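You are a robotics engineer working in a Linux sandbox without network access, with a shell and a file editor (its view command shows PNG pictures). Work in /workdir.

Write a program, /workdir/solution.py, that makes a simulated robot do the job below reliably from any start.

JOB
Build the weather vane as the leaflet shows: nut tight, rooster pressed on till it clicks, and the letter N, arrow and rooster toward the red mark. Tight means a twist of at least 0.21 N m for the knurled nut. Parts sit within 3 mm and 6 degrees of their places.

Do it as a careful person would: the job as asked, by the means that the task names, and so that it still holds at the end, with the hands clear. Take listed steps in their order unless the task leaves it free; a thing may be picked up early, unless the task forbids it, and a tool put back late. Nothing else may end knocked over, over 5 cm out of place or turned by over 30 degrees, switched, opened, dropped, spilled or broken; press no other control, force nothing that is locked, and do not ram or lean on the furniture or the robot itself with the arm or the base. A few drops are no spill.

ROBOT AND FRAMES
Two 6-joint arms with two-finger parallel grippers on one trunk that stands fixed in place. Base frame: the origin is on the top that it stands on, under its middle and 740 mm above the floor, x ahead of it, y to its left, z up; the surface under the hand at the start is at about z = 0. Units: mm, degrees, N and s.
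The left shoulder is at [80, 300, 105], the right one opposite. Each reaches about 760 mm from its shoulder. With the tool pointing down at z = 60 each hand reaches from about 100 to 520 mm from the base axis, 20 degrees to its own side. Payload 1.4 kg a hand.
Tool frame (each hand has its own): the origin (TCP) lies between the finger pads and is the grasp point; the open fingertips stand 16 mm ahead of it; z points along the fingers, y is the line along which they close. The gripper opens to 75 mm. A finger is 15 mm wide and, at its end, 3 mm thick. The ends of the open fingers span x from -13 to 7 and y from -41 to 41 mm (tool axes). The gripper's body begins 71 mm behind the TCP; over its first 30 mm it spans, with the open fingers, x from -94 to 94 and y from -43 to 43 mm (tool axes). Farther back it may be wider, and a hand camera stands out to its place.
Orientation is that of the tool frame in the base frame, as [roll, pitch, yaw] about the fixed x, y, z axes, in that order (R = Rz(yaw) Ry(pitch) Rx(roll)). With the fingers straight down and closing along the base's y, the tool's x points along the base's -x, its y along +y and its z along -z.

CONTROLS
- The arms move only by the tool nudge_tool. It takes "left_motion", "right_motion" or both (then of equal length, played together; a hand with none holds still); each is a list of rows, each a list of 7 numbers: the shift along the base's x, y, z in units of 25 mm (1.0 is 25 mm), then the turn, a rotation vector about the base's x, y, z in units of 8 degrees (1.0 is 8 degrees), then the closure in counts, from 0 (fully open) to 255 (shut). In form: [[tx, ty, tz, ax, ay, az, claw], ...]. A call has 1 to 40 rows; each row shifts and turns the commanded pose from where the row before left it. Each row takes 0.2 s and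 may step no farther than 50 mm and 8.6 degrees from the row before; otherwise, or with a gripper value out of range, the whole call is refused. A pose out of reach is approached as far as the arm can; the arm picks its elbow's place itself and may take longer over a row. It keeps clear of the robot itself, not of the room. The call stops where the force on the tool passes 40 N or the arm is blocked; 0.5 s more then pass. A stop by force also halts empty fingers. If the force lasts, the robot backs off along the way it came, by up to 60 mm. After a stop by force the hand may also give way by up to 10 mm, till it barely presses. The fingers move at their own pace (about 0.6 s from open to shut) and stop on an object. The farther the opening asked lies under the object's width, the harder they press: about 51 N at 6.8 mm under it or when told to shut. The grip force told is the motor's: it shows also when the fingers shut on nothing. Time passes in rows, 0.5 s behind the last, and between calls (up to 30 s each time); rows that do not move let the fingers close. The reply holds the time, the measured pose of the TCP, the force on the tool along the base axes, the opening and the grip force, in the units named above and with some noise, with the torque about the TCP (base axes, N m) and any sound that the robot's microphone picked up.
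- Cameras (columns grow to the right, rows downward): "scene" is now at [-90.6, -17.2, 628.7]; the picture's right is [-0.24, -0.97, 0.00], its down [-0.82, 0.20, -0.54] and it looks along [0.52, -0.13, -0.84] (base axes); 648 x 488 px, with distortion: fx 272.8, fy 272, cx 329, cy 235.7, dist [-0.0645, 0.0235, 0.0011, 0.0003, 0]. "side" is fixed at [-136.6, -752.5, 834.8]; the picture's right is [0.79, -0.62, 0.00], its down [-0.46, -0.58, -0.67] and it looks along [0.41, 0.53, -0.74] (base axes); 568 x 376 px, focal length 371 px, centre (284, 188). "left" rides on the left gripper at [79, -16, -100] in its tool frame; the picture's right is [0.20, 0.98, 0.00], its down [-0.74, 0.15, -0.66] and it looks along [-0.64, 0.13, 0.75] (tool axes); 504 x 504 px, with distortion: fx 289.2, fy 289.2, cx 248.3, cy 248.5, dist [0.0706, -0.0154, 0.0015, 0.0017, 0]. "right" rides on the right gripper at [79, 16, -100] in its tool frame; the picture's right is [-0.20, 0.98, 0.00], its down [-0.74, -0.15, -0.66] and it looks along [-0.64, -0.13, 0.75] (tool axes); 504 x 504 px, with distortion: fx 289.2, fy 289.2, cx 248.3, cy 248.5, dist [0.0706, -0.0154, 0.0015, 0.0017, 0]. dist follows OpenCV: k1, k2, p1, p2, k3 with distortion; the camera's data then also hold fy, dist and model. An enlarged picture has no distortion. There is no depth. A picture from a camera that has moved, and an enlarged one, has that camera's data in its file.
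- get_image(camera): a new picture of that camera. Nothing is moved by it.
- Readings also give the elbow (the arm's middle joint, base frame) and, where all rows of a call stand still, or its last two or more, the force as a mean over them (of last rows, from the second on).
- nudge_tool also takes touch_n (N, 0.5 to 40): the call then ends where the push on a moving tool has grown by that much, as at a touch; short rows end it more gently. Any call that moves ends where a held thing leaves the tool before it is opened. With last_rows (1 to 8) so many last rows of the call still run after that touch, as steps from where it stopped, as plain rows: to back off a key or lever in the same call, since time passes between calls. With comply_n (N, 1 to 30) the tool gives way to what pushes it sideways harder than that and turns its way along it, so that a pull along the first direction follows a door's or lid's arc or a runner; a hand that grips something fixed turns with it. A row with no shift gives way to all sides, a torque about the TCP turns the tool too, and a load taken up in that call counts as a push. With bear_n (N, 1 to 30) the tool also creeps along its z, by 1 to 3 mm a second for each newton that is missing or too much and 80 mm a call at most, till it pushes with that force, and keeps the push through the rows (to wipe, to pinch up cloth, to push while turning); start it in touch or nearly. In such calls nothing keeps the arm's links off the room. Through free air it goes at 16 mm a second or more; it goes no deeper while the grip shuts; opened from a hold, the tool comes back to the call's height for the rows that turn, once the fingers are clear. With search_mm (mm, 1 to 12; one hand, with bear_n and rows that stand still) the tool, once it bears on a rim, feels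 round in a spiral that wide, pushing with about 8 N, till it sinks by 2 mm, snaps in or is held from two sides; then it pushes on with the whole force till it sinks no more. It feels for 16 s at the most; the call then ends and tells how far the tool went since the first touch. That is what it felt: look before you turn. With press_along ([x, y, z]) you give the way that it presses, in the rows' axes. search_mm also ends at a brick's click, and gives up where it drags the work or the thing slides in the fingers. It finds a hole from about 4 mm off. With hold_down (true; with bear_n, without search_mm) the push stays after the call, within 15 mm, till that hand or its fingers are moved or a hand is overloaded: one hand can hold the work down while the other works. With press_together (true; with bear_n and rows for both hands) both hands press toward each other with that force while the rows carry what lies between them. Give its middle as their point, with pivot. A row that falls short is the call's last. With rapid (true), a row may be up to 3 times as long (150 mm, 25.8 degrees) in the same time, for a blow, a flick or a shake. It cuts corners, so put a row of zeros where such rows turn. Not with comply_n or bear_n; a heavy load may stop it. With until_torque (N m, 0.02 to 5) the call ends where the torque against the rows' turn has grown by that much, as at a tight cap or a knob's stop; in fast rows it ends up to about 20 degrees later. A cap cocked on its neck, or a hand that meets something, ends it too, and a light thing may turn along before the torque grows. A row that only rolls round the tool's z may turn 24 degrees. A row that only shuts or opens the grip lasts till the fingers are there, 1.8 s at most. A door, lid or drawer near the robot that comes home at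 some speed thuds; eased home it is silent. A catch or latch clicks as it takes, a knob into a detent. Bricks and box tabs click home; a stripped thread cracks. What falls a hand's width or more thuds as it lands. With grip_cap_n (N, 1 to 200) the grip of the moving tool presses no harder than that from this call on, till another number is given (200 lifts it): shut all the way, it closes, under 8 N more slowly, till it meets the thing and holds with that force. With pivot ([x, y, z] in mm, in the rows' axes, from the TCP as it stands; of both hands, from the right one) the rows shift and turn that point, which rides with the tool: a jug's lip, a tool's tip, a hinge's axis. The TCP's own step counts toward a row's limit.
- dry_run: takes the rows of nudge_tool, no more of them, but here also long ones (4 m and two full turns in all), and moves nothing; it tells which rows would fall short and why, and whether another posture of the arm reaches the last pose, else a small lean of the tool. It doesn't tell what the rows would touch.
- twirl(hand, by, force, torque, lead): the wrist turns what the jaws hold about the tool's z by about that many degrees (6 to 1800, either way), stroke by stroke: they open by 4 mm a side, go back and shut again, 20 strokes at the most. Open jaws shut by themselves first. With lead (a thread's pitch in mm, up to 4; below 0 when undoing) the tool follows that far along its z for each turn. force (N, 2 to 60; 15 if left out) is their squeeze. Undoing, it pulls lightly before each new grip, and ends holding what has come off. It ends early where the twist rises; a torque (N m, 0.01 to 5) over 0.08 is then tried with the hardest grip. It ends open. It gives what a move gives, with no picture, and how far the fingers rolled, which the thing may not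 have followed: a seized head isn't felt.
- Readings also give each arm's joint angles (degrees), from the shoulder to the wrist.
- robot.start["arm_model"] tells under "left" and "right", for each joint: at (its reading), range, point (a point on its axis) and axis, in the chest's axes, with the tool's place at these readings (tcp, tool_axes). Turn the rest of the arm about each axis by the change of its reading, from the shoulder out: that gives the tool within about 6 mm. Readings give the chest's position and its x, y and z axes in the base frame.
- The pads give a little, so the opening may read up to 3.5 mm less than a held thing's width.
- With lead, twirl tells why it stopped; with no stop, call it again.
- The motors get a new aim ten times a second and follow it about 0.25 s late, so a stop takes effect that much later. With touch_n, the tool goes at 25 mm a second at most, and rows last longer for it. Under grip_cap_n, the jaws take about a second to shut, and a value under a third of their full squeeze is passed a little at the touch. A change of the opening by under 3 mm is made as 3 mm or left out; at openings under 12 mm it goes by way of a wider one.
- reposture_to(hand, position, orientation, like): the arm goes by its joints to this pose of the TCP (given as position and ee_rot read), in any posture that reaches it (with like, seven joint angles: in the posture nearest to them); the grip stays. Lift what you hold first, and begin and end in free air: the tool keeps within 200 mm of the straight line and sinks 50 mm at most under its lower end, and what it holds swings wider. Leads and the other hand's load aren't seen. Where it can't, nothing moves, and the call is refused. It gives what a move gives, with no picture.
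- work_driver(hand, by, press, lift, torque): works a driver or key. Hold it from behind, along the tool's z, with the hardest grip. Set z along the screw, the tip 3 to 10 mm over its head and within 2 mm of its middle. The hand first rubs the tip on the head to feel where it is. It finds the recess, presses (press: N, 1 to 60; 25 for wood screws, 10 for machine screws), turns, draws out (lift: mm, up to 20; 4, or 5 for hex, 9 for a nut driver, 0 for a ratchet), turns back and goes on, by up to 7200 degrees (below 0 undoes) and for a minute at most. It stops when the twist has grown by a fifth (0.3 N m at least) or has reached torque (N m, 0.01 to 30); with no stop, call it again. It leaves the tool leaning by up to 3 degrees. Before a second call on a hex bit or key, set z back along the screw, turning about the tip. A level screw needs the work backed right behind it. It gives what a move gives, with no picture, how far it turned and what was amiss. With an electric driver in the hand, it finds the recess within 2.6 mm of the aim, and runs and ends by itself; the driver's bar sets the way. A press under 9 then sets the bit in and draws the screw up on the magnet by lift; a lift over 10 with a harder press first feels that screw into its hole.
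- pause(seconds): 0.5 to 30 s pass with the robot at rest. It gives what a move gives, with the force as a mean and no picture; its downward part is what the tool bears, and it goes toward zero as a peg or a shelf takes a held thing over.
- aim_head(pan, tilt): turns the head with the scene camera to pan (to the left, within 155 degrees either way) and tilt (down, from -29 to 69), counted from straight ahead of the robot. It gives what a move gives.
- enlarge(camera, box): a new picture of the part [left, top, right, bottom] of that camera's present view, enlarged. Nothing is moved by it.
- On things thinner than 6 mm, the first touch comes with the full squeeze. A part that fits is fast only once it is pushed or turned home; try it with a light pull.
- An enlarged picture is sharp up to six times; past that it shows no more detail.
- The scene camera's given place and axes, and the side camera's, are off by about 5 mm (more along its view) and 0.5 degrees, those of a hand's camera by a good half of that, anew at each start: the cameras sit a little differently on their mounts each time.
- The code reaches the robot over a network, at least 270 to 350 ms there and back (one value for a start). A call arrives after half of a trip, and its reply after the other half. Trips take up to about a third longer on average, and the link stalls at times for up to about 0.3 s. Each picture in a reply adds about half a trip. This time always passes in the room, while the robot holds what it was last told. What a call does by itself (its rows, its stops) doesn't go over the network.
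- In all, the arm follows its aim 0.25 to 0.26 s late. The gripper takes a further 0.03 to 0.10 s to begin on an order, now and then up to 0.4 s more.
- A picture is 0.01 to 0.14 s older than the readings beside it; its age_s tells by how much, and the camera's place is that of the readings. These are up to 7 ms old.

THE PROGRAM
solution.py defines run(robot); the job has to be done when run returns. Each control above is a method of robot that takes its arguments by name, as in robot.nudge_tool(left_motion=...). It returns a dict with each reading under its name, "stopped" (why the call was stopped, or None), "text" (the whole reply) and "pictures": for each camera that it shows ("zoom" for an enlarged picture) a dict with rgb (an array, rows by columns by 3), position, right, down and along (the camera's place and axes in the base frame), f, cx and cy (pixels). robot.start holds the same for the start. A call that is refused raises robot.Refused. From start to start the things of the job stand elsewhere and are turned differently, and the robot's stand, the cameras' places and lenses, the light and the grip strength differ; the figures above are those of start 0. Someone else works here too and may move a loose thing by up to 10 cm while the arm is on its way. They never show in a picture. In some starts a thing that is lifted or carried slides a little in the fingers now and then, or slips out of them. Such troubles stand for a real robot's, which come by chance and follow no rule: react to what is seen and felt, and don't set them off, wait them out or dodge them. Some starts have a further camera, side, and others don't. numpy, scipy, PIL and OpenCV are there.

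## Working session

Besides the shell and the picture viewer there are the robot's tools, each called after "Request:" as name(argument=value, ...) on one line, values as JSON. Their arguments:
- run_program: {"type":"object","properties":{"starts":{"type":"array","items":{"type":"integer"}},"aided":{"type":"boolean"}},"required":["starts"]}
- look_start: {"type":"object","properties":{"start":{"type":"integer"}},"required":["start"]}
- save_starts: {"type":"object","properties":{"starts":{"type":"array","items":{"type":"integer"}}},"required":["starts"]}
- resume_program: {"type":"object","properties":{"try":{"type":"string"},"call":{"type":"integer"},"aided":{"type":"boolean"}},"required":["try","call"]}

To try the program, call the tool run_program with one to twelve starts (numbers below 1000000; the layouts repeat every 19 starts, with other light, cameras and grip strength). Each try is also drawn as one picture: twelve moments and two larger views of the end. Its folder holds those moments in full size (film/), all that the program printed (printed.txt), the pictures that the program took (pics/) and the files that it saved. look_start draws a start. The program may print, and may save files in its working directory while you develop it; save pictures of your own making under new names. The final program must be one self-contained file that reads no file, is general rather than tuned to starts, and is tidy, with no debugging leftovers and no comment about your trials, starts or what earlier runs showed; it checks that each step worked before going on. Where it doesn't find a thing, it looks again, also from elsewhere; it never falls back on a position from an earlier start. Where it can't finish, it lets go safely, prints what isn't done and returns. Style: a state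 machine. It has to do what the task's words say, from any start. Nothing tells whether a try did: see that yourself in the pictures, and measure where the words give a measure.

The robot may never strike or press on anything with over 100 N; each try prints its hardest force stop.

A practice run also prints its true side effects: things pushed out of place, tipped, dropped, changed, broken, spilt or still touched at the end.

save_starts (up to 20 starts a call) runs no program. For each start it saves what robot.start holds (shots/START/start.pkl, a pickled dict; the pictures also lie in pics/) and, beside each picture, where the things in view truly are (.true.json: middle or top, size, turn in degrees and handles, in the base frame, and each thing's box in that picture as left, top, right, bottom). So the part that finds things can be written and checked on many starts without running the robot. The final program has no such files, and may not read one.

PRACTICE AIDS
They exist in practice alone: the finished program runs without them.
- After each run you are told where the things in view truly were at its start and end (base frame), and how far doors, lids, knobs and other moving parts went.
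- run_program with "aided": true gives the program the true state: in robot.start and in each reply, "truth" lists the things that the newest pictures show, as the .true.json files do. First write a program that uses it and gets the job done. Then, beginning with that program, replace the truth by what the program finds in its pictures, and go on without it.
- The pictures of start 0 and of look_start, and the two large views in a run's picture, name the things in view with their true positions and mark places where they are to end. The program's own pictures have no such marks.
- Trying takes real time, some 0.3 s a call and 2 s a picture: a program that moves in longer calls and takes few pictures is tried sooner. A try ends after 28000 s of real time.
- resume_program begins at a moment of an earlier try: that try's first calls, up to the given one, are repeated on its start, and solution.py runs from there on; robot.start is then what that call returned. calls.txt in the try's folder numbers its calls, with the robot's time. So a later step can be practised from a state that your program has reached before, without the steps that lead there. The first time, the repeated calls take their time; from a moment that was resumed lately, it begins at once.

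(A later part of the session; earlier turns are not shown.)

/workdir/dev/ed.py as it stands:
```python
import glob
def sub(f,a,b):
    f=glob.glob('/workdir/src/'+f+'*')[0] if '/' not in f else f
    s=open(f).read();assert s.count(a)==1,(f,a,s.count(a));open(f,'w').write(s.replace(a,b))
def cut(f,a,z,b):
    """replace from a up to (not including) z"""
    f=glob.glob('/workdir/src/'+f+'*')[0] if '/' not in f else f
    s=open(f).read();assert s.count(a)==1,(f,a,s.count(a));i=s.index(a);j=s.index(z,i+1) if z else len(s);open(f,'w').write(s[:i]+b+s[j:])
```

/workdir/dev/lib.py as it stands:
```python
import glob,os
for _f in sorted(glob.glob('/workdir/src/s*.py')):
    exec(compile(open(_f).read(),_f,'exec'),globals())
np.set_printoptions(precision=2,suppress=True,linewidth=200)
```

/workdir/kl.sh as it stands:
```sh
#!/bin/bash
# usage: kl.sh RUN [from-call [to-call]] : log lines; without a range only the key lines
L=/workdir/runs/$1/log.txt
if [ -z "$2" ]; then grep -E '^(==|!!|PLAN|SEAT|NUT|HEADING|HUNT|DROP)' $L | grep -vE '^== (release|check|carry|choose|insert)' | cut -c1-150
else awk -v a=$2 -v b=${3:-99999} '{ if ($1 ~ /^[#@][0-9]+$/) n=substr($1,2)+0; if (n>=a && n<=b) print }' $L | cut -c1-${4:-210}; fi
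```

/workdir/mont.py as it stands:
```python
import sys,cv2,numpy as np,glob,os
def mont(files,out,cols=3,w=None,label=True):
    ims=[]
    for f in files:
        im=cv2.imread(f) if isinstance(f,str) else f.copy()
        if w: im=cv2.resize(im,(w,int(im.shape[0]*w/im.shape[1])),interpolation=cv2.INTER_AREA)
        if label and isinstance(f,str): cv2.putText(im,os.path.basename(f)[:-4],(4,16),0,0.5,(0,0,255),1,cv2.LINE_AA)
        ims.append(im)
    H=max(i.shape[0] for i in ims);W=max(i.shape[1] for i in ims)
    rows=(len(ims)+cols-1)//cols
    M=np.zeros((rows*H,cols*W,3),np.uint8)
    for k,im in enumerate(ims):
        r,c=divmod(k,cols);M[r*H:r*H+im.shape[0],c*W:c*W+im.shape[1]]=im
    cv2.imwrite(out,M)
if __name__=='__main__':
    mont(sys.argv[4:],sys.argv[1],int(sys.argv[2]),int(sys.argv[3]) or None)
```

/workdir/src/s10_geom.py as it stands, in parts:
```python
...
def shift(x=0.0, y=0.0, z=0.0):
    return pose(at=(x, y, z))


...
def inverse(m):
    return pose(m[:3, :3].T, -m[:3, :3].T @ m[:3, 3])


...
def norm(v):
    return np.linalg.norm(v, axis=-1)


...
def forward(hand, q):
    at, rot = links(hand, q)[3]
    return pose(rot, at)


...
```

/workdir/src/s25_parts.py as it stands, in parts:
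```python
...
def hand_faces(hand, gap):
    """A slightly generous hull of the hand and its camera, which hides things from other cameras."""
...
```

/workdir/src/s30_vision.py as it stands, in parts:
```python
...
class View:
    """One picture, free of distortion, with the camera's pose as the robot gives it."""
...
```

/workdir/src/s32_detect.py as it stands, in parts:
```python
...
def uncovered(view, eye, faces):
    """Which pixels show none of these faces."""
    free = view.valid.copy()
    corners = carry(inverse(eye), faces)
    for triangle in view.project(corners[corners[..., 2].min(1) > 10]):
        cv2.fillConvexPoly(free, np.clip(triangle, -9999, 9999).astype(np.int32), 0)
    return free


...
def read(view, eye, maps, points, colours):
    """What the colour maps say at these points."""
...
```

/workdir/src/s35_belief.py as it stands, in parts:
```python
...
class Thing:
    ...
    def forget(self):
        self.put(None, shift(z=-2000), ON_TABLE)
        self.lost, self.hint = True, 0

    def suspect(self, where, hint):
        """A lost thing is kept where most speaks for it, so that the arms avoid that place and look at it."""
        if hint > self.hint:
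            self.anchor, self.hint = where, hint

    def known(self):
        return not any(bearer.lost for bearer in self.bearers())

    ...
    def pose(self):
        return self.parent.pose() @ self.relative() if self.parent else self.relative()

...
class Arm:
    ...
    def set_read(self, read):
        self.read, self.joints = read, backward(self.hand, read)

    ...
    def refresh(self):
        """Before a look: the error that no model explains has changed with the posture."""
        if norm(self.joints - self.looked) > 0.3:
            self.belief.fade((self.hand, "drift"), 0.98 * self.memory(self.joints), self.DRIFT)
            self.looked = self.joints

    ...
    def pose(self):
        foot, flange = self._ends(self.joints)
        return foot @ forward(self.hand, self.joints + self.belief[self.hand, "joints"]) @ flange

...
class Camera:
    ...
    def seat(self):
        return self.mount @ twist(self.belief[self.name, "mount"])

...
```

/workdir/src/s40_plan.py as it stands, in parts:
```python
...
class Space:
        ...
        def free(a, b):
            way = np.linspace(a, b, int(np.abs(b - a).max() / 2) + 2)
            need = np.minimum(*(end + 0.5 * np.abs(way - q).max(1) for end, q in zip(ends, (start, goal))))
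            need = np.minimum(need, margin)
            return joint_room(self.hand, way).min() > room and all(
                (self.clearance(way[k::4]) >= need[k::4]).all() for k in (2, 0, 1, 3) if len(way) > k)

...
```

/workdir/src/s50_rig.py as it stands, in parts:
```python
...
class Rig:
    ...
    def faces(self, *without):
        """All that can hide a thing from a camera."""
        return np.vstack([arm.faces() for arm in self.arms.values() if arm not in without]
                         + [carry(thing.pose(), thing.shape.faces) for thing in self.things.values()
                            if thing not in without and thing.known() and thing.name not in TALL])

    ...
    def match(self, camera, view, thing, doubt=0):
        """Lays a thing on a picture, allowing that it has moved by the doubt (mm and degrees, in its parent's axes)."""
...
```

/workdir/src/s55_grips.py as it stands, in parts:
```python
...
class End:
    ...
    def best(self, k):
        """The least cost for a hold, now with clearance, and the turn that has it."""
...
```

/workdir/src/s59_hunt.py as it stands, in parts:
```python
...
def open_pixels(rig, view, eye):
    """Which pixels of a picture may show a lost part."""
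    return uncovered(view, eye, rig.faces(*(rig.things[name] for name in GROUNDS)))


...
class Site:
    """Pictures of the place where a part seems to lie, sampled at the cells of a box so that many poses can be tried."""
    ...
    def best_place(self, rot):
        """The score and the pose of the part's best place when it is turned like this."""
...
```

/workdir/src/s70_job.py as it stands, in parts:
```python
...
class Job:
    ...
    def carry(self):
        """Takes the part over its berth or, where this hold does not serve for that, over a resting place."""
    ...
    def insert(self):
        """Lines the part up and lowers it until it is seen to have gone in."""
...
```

```bash
cd /workdir/runs/047_start129/ov && python3 /workdir/mont.py /workdir/v/a.png 3 500 0443.jpg 0452.jpg 0472.jpg 0485.jpg 0520.jpg 0577.jpg; cd /workdir; ./kl.sh 047_start129 78 95 250
```

```text
 @78 base found 0.71 n454 off[ 0.1 0. 0.3 -0.1 -0.1 0.1] sd[0.2 0.6 1.1 0.2 0.2 0.2] cpu0.1
 @78 base found 0.81 n459 off[ 0.3 -0.4 3.2 0.4 -0.3 0.2] sd[3. 3.1 3.2 0.8 1.5 0.8] cpu0.1
 @78 mast found 0.80 n445 off[-0.2 0.1 -3. -1.3 -1.5 -0.2] sd[0.6 1. 1.6 1.3 2.5 1.2] cpu0.1
 @78 mast found 0.80 n449 off[-0.2 0.1 -3.1 -1. -1.8 -0.2] sd[1.3 4. 2. 3.3 5.5 3.3] cpu0.2
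SEAT mast [ 0.38 0.02 -0.84 0.15 0.99 -1.72] mast -1.7
== choose mast call 78 t128 real195
== choose sleeve call 78 t128 real195
== pick sleeve call 78 t128 real195
#79 t159.5 l n4 d[-25.3 -0.6 11.7 -0. 0.1 -0. ] c175 -> p[339.8, 0.1, 151.2] F[0.1, 0.5, -0.2] M[-0.05, 0.01, -0.06] gap23.5/0 
#80 t164.1 l n19 d[-93.6 455.3 135.3 -3.2 14.1 43.6] c0 -> p[244.9, 455.4, 287.5] F[-0.1, 0.0, -1.9] M[0.0, -0.03, 0.03] gap74.8/0 
PLAN sleeve right tilt 38 w 28 cost 5.2 turn 135 skew 0 -> mast final [391. -1. 60.]
#81 t166.3 r n6 d[-70.7 104.6 3.4 -16. -0.3 -15. ] c78 -> p[313.3, -38.7, 118.8] F[3.2, 2.0, 0.9] M[0.01, 0.04, 0.05] gap51.9/0 
 @82 base found 0.81 n102 off[ 0.1 1.9 -3.6 0.1 -0.1 0.2] sd[1.5 1.6 1.8 0.3 0.3 0.3] cpu0.1
 @82 sleeve found 0.96 n189 off[ 1. -0.9 1.7 -0.3 -1.8 0.5] sd[3.7 1.2 3.9 0.6 3.5 0.8] cpu0.1
#83 t170.9 r n15 d[ 25.6 125.8 -73.9 0.7 -0.3 -2. ] c78 -> p[337.6, 85.5, 45.6] F[-1.1, -2.5, -0.2] M[0.0, 0.01, -0.01] gap51.9/0 
 @84 base found 0.86 n85 off[ 2.2 2. -3.1 0.6 0. 0. ] sd[1.5 1.4 1.5 0.3 0.3 0.3] cpu0.1
 @84 sleeve found 0.97 n189 off[-0. -0.9 2.8 -0. 3.1 -0.5] sd[0.5 0.5 1.5 0.5 3.3 0.7] cpu0.0
#85 t173.5 r n5 d[ 3.4 17.2 -19.3 0.2 0.4 2.1] c78 -> p[338.8, 94.3, 35.0] F[-8.7, -14.2, 23.3] M[-0.22, -0.51, -0.3] gap51.6/0 
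#86 t175.0 r n3 d[ 2. 10.4 -7.2 1.2 -0.8 1.8] c78 -> p[339.1, 94.1, 36.8] F[-4.1, -6.8, 10.8] M[-0.14, -0.2, -0.15] gap51.9/0 stops so far: 1, the hardest at 42 N | stopped in row 3 (right hand): the force on the tool passed its limit at 42 N (the re
!! TROUBLE pick sleeve call 86 Trouble('the right arm stopped: stopped in row 3 (right hand): the force on the tool passed its limit at 42 N (the readings are from after the stop); the commanded pose is now the measured one')
== recover sleeve call 86 t175 real320
#87 t176.1 r n1 d[0. 0. 0. 0. 0. 0.] c78 -> p[339.1, 94.1, 36.8] F[-4.46, -6.93, 10.63] M[-0.12, -0.26, -0.17] gap51.9/0 stops so far: 1, the hardest at 42 N
#88 t177.0 l n1 d[-1.3 0.1 1.3 0.1 -0.3 0.5] c0 -> p[243.4, 455.3, 288.6] F[0.1, 0.6, 1.5] M[-0.02, 0.0, -0.03] gap74.8/0 stops so far: 1, the hardest at 42 N
== choose sleeve call 88 t177 real322
== pick sleeve call 88 t177 real323
PLAN sleeve right tilt 22 w 28 cost 5.9 turn 45 skew 0 -> None rest [ 220. -100. 0.]
#89 t208.8 r n5 d[ 0.5 -0.7 55.7 0. -0. -0. ] c78 -> p[338.4, 93.5, 82.7] F[0.0, -0.1, -0.8] M[0.03, -0.03, -0.02] gap51.9/0 stops so far: 1, the hardest at 42 N
#90 t210.6 r n5 d[ 5.7 -14.7 9.6 -14.3 0.4 17.1] c78 -> p[344.6, 78.5, 95.6] F[1.3, 1.5, 0.5] M[0.01, 0.01, -0.03] gap51.9/0 stops so far: 1, the hardest at 42 N
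 @91 base found 0.88 n57 off[-0.7 -0.5 1. 0. -0.3 0.2] sd[1.5 1.5 1.6 0.3 0.3 0.3] cpu0.1
 @91 sleeve found 0.97 n199 off[ 0.1 0.2 -1.3 -0.1 0.4 0. ] sd[0.5 0.7 1.5 0.4 2.4 1.2] cpu0.0
#92 t213.6 r n7 d[ -0.5 16.3 -47.2 -0.3 0.2 0.2] c78 -> p[344.3, 93.4, 48.6] F[-0.1, -1.1, 1.8] M[-0.04, 0.04, 0.02] gap51.9/0 stops so far: 1, the hardest at 42 N
 @93 base found 0.82 n59 off[ 1.4 1.3 -0.3 0.2 0. -0.2] sd[0.7 0.8 0.9 0.3 0.3 0.2] cpu0.1
 @93 sleeve found 0.97 n193 off[ 1.2 0.1 -0. -0.1 0.2 -0.1] sd[0.3 0.4 1. 0.4 2.4 1.2] cpu0.0
#94 t216.1 r n5 d[ -2.4 11. -22.3 0.5 0. -0.2] c78 -> p[341.2, 105.5, 24.7] F[0.2, 1.0, 1.0] M[-0.01, 0.02, 0.03] gap51.9/0 stops so far: 1, the hardest at 42 N
#95 t217.1 r n1 d[-0.1 1.9 2.7 0.1 0.1 0.1] c78 -> p[341.7, 107.5, 28.5] F[-1.7, -2.2, -0.7] M[0.01, -0.02, -0.01] gap51.9/0 stops so far: 1, the hardest at 42 N
```

View /workdir/v/a.png

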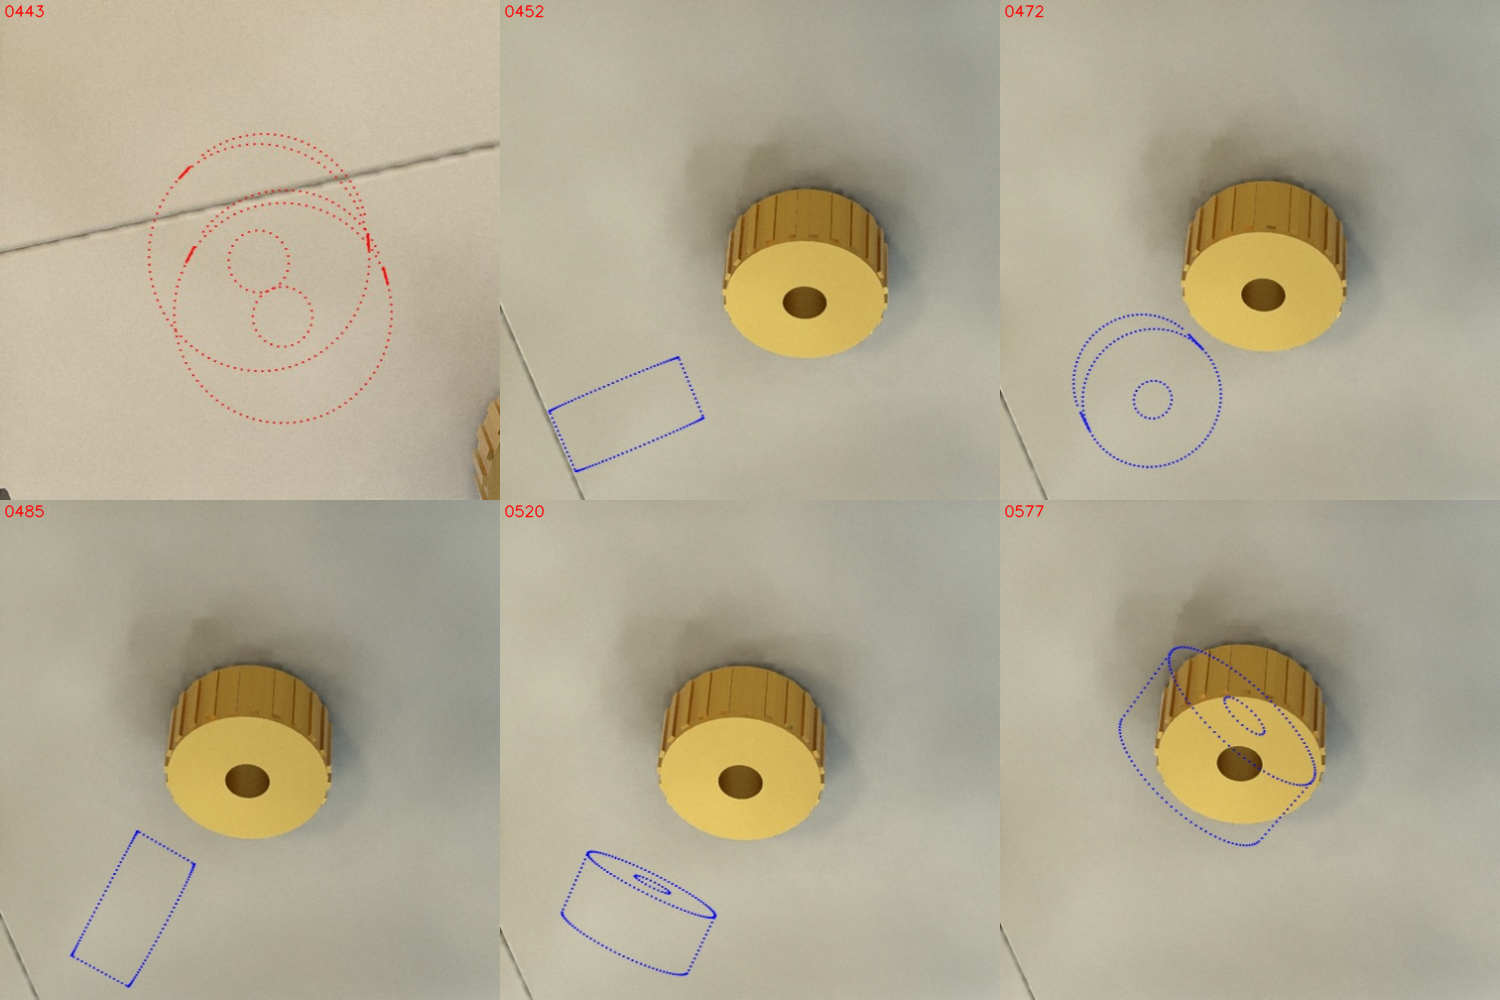

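```bash
cd /workdir && ls runs/047_start129/ck_044*; ls runs/047_start129/pics | awk -F_ '$1>=495 && $1<=530' | grep png | tr '\n' ' '; cat src/s30_vision.py | sed -n 1,135p
```

```text
runs/047_start129/ck_0443_recover_nut.pkl
runs/047_start129/ck_0445_choose_nut.pkl
495_zoom.png 497_left.png 501_zoom.png 503_zoom.png 505_scene.png 507_scene.png 509_scene.png 512_scene.png 514_zoom.png 516_zoom.png 519_zoom.png 522_zoom.png 523_zoom.png 526_scene.png 528_zoom.png 530_zoom.png # ---------------------------------------------------------------- matching shapes to pictures

class View:
    """One picture, free of distortion, with the camera's pose as the robot gives it."""

    def __init__(self, picture):
        self.given = pose(np.array([picture[axis] for axis in ("right", "down", "along")]).T, picture["position"])
        left, _, right = np.linalg.svd(self.given[:3, :3])
        self.given[:3, :3] = left @ right
        self.focal = np.array([picture["f"], picture.get("fy", picture["f"])])
        self.centre = np.array([picture["cx"], picture["cy"]]) - 0.5
        self.rgb = np.ascontiguousarray(picture["rgb"])
        self.size = np.array(self.rgb.shape[1::-1])
        self.valid = np.ones(self.rgb.shape[:2], np.uint8)
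        if "dist" in picture:
            matrix = np.r_[np.c_[np.diag(self.focal), self.centre], [(0, 0, 1)]]
            maps = cv2.initUndistortRectifyMap(matrix, np.array(picture["dist"], float), None, matrix,
                                               tuple(self.size), cv2.CV_32FC1)
            self.rgb = cv2.remap(self.rgb, *maps, cv2.INTER_CUBIC, borderMode=cv2.BORDER_REPLICATE)
            self.valid = cv2.erode(cv2.remap(self.valid, *maps, cv2.INTER_NEAREST), np.ones((7, 7), np.uint8))
        self._slopes = {}

    def slopes(self, blur):
        """Gradients along columns and rows of the three colours, on a scale that favours dark tones."""
        if blur not in self._slopes:
            tone = cv2.GaussianBlur(np.log(self.rgb.astype(np.float32) + 40), (0, 0), blur)
            self._slopes[blur] = [cv2.Sobel(tone, -1, *axis, ksize=3, scale=blur / 8) for axis in ((1, 0), (0, 1))]
        return self._slopes[blur]

    def responses(self, stride):
        """For twelve directions, how much each pixel (of every stride) looks like an edge across that direction."""
        if ("responses", stride) not in self._slopes:
            gx, gy = (slope[::stride, ::stride] for slope in self.slopes(1.0 if stride == 1 else 0.75 * stride))
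            xx, xy, yy = dot(gx, gx), dot(gx, gy), dot(gy, gy)
            maps = []
            for c, s in rz(np.arange(12) * 15)[:, :2, 0].astype(np.float32):
                across = np.maximum(c * c * xx + 2 * c * s * xy + s * s * yy, 0)
                response = np.maximum(np.sqrt(across) - 1.5 * np.sqrt(np.maximum(xx + yy - across, 0)), 0)
                maps.append(response / (response + 0.06))
            self._slopes["responses", stride] = maps
        return self._slopes["responses", stride]

    def project(self, points):
        """Pixels of points given in the camera's frame."""
        return points[..., :2] / points[..., 2:] * self.focal + self.centre

    def ray(self, pixels):
        return np.concatenate([(pixels - self.centre) / self.focal, np.ones(np.shape(pixels)[:-1] + (1,))], -1)

    def shows(self, pixels, border=3):
        inside = ((pixels > border) & (pixels < self.size - 1 - border)).all(-1)
        x, y = np.moveaxis(np.where(inside[..., None], pixels, 0).astype(int), -1, 0)
        return inside & (self.valid[y, x] > 0)


def sample(image, pixels):
    pixels = pixels.astype(np.float32)
    return cv2.remap(image, pixels[..., 0], pixels[..., 1], cv2.INTER_LINEAR)


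class Edges:
    """The edges of one shape that a view should show; poses and faces are given in the camera's frame."""

    def __init__(self, view, shape, where, faces, most=500):
        self.view = view
        points, normals, colours, outer = shape.outline_from(inverse(where)[:3, 3])
        seen = carry(where, points)
        keep = np.flatnonzero(seen[:, 2] > 20)
        keep = keep[view.shows(view.project(seen[keep]))]
        if len(keep) > 2 * most:
            keep = np.random.default_rng(0).choice(keep, 2 * most, replace=False)
        keep = keep[~hidden(seen[keep], carry(where, shape.faces))][:most if len(keep) == 2 * most else None]
        count = len(keep)
        keep = keep[~hidden(seen[keep], faces)]
        self.unhidden = len(keep) / max(count, 1)
        self.points, self.colours, self.outer = points[keep], colours[keep], outer[keep]
        self.pixels = view.project(seen[keep])
        self.normals = unit((normals[keep] @ where[:3, :3].T)[:, :2] / view.focal)
        self.scale = view.focal[0] / np.median(seen[keep, 2]) if len(keep) else 1.0  # pixels to the mm
        self.dark = self.outer & (self.colours == BLACK)

    def search(self, reach):
        """Finds, along each edge point's normal, where the picture has edges of that direction."""
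        blur = 1.0 if reach < 9 else 1.5
        steps = np.arange(-np.ceil(reach) - 1, np.ceil(reach) + 2)
        line = self.pixels[:, None] + self.normals[:, None] * steps[:, None]
        tangent = self.normals[:, None, ::-1] * (1, -1)
        gx, gy = (sum(sample(slope, line + k * tangent) for k in (-1.5, 0, 1.5)) / 3 for slope in self.view.slopes(blur))
        nx, ny = self.normals.T[:, :, None, None]
        rise = gx * nx + gy * ny
        across, along = norm(rise), norm(gx * ny - gy * nx)
        before, here, after = across[:, :-2], across[:, 1:-1], across[:, 2:]
        peak = (here >= before) & (here > after) & (here > 2 * along[:, 1:-1])
        self.strength = peak * here ** 3 / (here ** 3 + 0.022 ** 3) * (0.5 + here / (here + 0.15))
        self.strength[self.dark[:, None] & (rise[:, 1:-1].sum(-1) < 0)] *= 0.3
        self.offsets = steps[1:-1] + peak * 0.5 * (after - before) / np.maximum(2 * here - before - after, 1e-9)

    def pull(self, where, spread):
        """For the shape at this pose: each point's miss in pixels, its weight, and its slopes for a small motion."""
        seen = carry(where, self.points)
        at = dot(self.view.project(seen) - self.pixels, self.normals)
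        misses = self.offsets - at[:, None]
        votes = self.strength * np.exp(-0.5 * (misses / spread) ** 2)
        total = votes.sum(1)
        lateral = self.normals * self.view.focal / seen[:, 2:]
        slope = np.c_[lateral, -dot(lateral, seen[:, :2]) / seen[:, 2]]
        return (dot(votes, misses) / (total + 1e-12), total / (total + 0.3),
                np.c_[slope, np.cross(seen - where[:3, 3], slope) * DEG])

    def support(self, where):
        """The share of edge points that have an edge of the picture right at them; inner edges count for less."""
        at = dot(self.view.project(carry(where, self.points)) - self.pixels, self.normals)
        close = np.abs(self.offsets - at[:, None]) < max(1.2, 0.4 * self.scale)
        return float(np.average((self.strength * close).max(1) > 0.25, weights=np.where(self.outer, 1, 0.3)))


def best_shift(view, edges, reach):
    """The shift in pixels, up to reach, that lays the edges best on those of the picture, and its score."""
    if len(edges.pixels) < 10:
        return np.zeros(2), 0.0
    stride = int(np.clip(reach / 15, 1, 4))
    span = int(reach / stride) + 1
    bins = np.round(np.arctan2(edges.normals[:, 1], edges.normals[:, 0]) / DEG / 15).astype(int) % 12
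    score = np.zeros((2 * span + 1, 2 * span + 1), np.float32)
    for k in np.unique(bins):
        response = np.pad(view.responses(stride)[k], span + 1)
        for x, y in np.round(edges.pixels[bins == k] / stride).astype(int) + 1:
            score += response[y:y + 2 * span + 1, x:x + 2 * span + 1]
    off = np.linspace(-1, 1, 2 * span + 1) ** 2
    score *= 1 - 0.1 * (off[:, None] + off)
    y, x = np.unravel_index(score.argmax(), score.shape)
    return (np.array([x, y]) - span) * float(stride), float(score.max()) / (len(edges.pixels) + 10)


def model_noise(where):
```

```bash
cd /workdir && cat > /tmp/t.py <<'EOT'
import sys;sys.path.insert(0,'/workdir/dev')
from harness import *
import glob,json
np.set_printoptions(precision=1,suppress=True,linewidth=200)
R='runs/047_start129/'
job,name,n=pickle.load(open(R+'ck_0445_choose_nut.pkl','rb'));rig=job.rig
for t in rig.things.values(): t.shape=SHAPES[t.name]
def load(f):
    d=json.load(open(f[:-4]+'.json'));d['rgb']=cv2.imread(f)[...,::-1].copy();return View(d)
rig.arms['right'].set_read(forward('right',np.array((-40,*FOLDED),float)))
part=PARTS['nut'];site=Site(part,np.array([187,-143,0.]));cam=rig.cameras['left']
rig.things['nut'].forget();rig.things['nut'].suspect(shift(187,-143,0),1)
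for f in ('501','503'):
    v=load(R+'pics/%s_zoom.png'%f);cam.arm.set_read(v.given@inverse(cam.mount));cam.arm.gap=75;cam.arm.refresh()
    eye=cam.pose();free=open_pixels(rig,v,eye);print(f,cam.arm.read[:3,3],free.mean(),v.focal)
    for nm,fa in [(a.hand,a.faces()) for a in rig.arms.values()]+[(t.name,carry(t.pose(),t.shape.faces)) for t in rig.things.values() if t.known()]:
        u=uncovered(v,eye,fa).mean()
        if u<1: print('  ',nm,u)
    site.add(v,eye,rig.faces(),free)
    w=site.sights[-1][3];print(w.shape,w[:,0,0,0].max(),w.max() if 0 else '')
print(site.best_place(np.eye(3)))
print(site.best(rig.random))
EOT
python3 /tmp/t.py
```

```text
501 [  96.7 -135.7  171.2] 0.0792233560090703 [1741.2 1741.2]
   left 0.0792233560090703
(12, 26, 23, 23, 16, 33, 33) 0 
503 [  71.2 -116.3  136.7] 0.04822137188208617 [1739.6 1739.6]
   left 0.04822137188208617
(12, 26, 23, 23, 16, 33, 33) 0 
(np.int16(0), array([[   1.,    0.,    0.,  155.],
       [   0.,    1.,    0., -175.],
       [   0.,    0.,    1.,    0.],
       [   0.,    0.,    0.,    1.]]))
(np.float64(0.0), array([[  -0.9,    0.4,   -0.1,  156. ],
       [  -0.5,   -0.9,    0.1, -176. ],
       [  -0.1,    0.2,    1. ,    3. ],
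       [   0. ,    0. ,    0. ,    1. ]]))
```

```bash
cd /workdir && grep -n -A22 "^def hidden" src/s20_shape.py; cat >> /tmp/t.py <<'EOT'
print(rig.belief['left','mount'],rig.belief['right','mount'],cam.mount[:3,3],cam.seat()[:3,3])
c=carry(inverse(cam.seat()),hand_faces('left',75));k=c[...,2].min(1)
for i in range(len(c)):
    u=uncovered(v,cam.seat(),hand_faces('left',75)[i:i+1]).mean()
    if u<0.9: print(i,u,c[i].round().tolist())
EOT
python3 /tmp/t.py | tail -5
```

```text
224:def hidden(points, faces, slack=0.8):
225-    """Which points lie behind a face; both are given in a camera's frame."""
226-    if not len(points) or not len(faces):
227-        return np.zeros(len(points), bool)
228-    spots = points[:, :2] / points[:, 2:]
229-    beside = ((faces[..., :2] < spots.min(0) * faces[..., 2:]).all(1) | (faces[..., :2] > spots.max(0) * faces[..., 2:]).all(1))
230-    faces = faces[~beside.any(1) & (faces[..., 2].min(1) < points[:, 2].max())]
231-    normals = np.cross(faces[:, 1] - faces[:, 0], faces[:, 2] - faces[:, 0])
232-    offsets = dot(normals, faces[:, 0])
233-    faces, normals, offsets = (a[offsets < -1e-6] for a in (faces, normals, offsets))
234-    inside = points @ normals.T * (1 - slack / norm(points))[:, None] < offsets
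235-    for k in range(3):
236-        inside &= points @ np.cross(faces[:, k - 1], faces[:, k]).T <= 0
237-    return inside.any(1)
238-
239-
       [  -0.5,   -0.9,    0.1, -176. ],
       [  -0.1,    0.2,    1. ,    3. ],
       [   0. ,    0. ,    0. ,    1. ]]))
[ 0.7 -2.8 -7.8 -0.1  0.  -0. ] [-1.3  4.3 -0.9  0.1  0.1  0.2] [  78.4  -15.8 -101.1] [  85.6  -16.6 -105.1]
32 0.04822137188208617 [[19.0, -19.0, 12.0], [12.0, 6.0, 33.0], [-21.0, 1.0, 29.0]]
```

```bash
cd /workdir && cat > /tmp/e.py <<'EOT'
import sys;sys.path.insert(0,'/workdir/dev')
from ed import *
sub('s32','''    """Which pixels show none of these faces."""''','''    """Which pixels show none of these faces; the nearest ones are the camera's own housing."""''')
sub('s32','corners[corners[..., 2].min(1) > 10]','corners[corners[..., 2].min(1) > 25]')
EOT
python3 /tmp/e.py; cat > dev/st5.py <<'EOT'
"""high forces outside pressing states"""
import sys,glob,re,numpy as np
allf=[]
for f in sorted(glob.glob('/workdir/runs/%s*/log.txt'%sys.argv[1])):
    st=''
    for l in open(f):
        if l.startswith('=='): st=' '.join(l.split()[1:3])
        m=re.match(r'#(\d+) .* F\[(.*?)\]',l)
        if m:
            F=np.linalg.norm(eval('['+m[2]+']'))
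            if st.split()[0] not in('click','tighten'):
                allf.append(F)
                if F>float(sys.argv[2]): print(f.split('/')[-2],st,l[:190].strip())
print(np.percentile(allf,[50,90,99,99.9]))
EOT
python3 dev/st5.py 047 16 | grep -v touch_n | cut -c1-215
```

```text
047_start129 pick sleeve #85 t173.5 r n5 d[ 3.4 17.2 -19.3 0.2 0.4 2.1] c78 -> p[338.8, 94.3, 35.0] F[-8.7, -14.2, 23.3] M[-0.22, -0.51, -0.3] gap51.6/0
[ 2.06397674  4.42492938  7.32000715 11.09348981]
```

```bash
cd /workdir && grep -n TROUBLE runs/047_start126/log.txt runs/047_start130/log.txt runs/047_start154/log.txt runs/045_start122/log.txt runs/047_start127/log.txt | cut -c1-170
```

```text
runs/047_start126/log.txt:228:!! TROUBLE pick large ball call 142 Trouble('the large ball is not where it was')
runs/047_start126/log.txt:303:!! TROUBLE insert large ball call 182 Trouble('the right arm does not reach')
runs/047_start126/log.txt:384:!! TROUBLE release large ball call 225 Trouble('the left arm stopped: stopped in row 1 (left hand): the force on the tool passed its limit a
runs/047_start130/log.txt:666:!! TROUBLE insert W call 330 Trouble('the W is not to be seen')
runs/047_start130/log.txt:720:!! TROUBLE insert W call 355 Trouble('the W is not to be seen')
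runs/047_start154/log.txt:1218:!! TROUBLE pick rooster call 623 Trouble('the rooster is not where it was')
runs/045_start122/log.txt:757:!! TROUBLE carry small ball call 363 Trouble('the small ball slipped out of the fingers')
runs/045_start122/log.txt:1233:!! TROUBLE pick rooster call 608 Trouble('the rooster is not where it was')
runs/047_start127/log.txt:509:!! TROUBLE pick S call 262 Trouble('the S slipped out of the fingers')
runs/047_start127/log.txt:572:!! TROUBLE pick S call 294 Trouble('the fingers missed the S')
runs/047_start127/log.txt:585:!! TROUBLE pick S call 299 Trouble('the S is not where it was')
runs/047_start127/log.txt:1108:!! TROUBLE pick nut call 518 Trouble('the nut is not where it was')
```

```bash
cd /workdir && ls && wc -l src/*.py && du -sh /workdir && ls runs | tail -30
```

```text
dev
kl.sh
last.sh
mont.py
pics
runs
sh.sh
shots
solution.py
src
src_bak6
src_bak7
src_bak8
start0
v
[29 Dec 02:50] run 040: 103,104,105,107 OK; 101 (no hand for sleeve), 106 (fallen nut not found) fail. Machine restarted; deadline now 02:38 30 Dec
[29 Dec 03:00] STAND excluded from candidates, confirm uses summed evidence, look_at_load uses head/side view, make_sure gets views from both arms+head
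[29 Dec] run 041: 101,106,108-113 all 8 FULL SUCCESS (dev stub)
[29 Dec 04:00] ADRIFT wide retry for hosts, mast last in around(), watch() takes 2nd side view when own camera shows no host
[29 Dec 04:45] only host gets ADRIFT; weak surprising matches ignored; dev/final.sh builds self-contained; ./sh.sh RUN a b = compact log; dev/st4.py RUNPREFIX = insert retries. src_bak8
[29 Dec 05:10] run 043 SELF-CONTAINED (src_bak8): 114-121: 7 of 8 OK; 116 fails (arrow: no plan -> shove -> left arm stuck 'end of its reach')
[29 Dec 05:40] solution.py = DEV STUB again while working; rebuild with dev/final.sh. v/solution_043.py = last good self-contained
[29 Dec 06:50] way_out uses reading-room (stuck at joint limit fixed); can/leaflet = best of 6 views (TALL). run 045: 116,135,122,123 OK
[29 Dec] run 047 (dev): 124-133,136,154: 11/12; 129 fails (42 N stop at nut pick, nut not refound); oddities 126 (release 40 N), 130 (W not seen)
    18 src/s00_head.py
   168 src/s10_geom.py
   239 src/s20_shape.py
   128 src/s25_parts.py
   230 src/s30_vision.py
   131 src/s32_detect.py
   226 src/s35_belief.py
   151 src/s40_plan.py
   207 src/s50_rig.py
   440 src/s55_grips.py
   161 src/s58_search.py
   171 src/s59_hunt.py
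   237 src/s60_skills.py
   220 src/s65_turn.py
   256 src/s70_job.py
  2983 total
6.3G	/workdir
041_start113
042_start103
042_start108
042_start109
042_start113
043_start114
043_start115
043_start116
043_start117
043_start118
043_start119
043_start120
043_start121
044_start116
045_start116
045_start122
045_start123
045_start135
047_start124
047_start125
047_start126
047_start127
047_start128
047_start129
047_start130
047_start131
047_start132
047_start133
047_start136
047_start154
```

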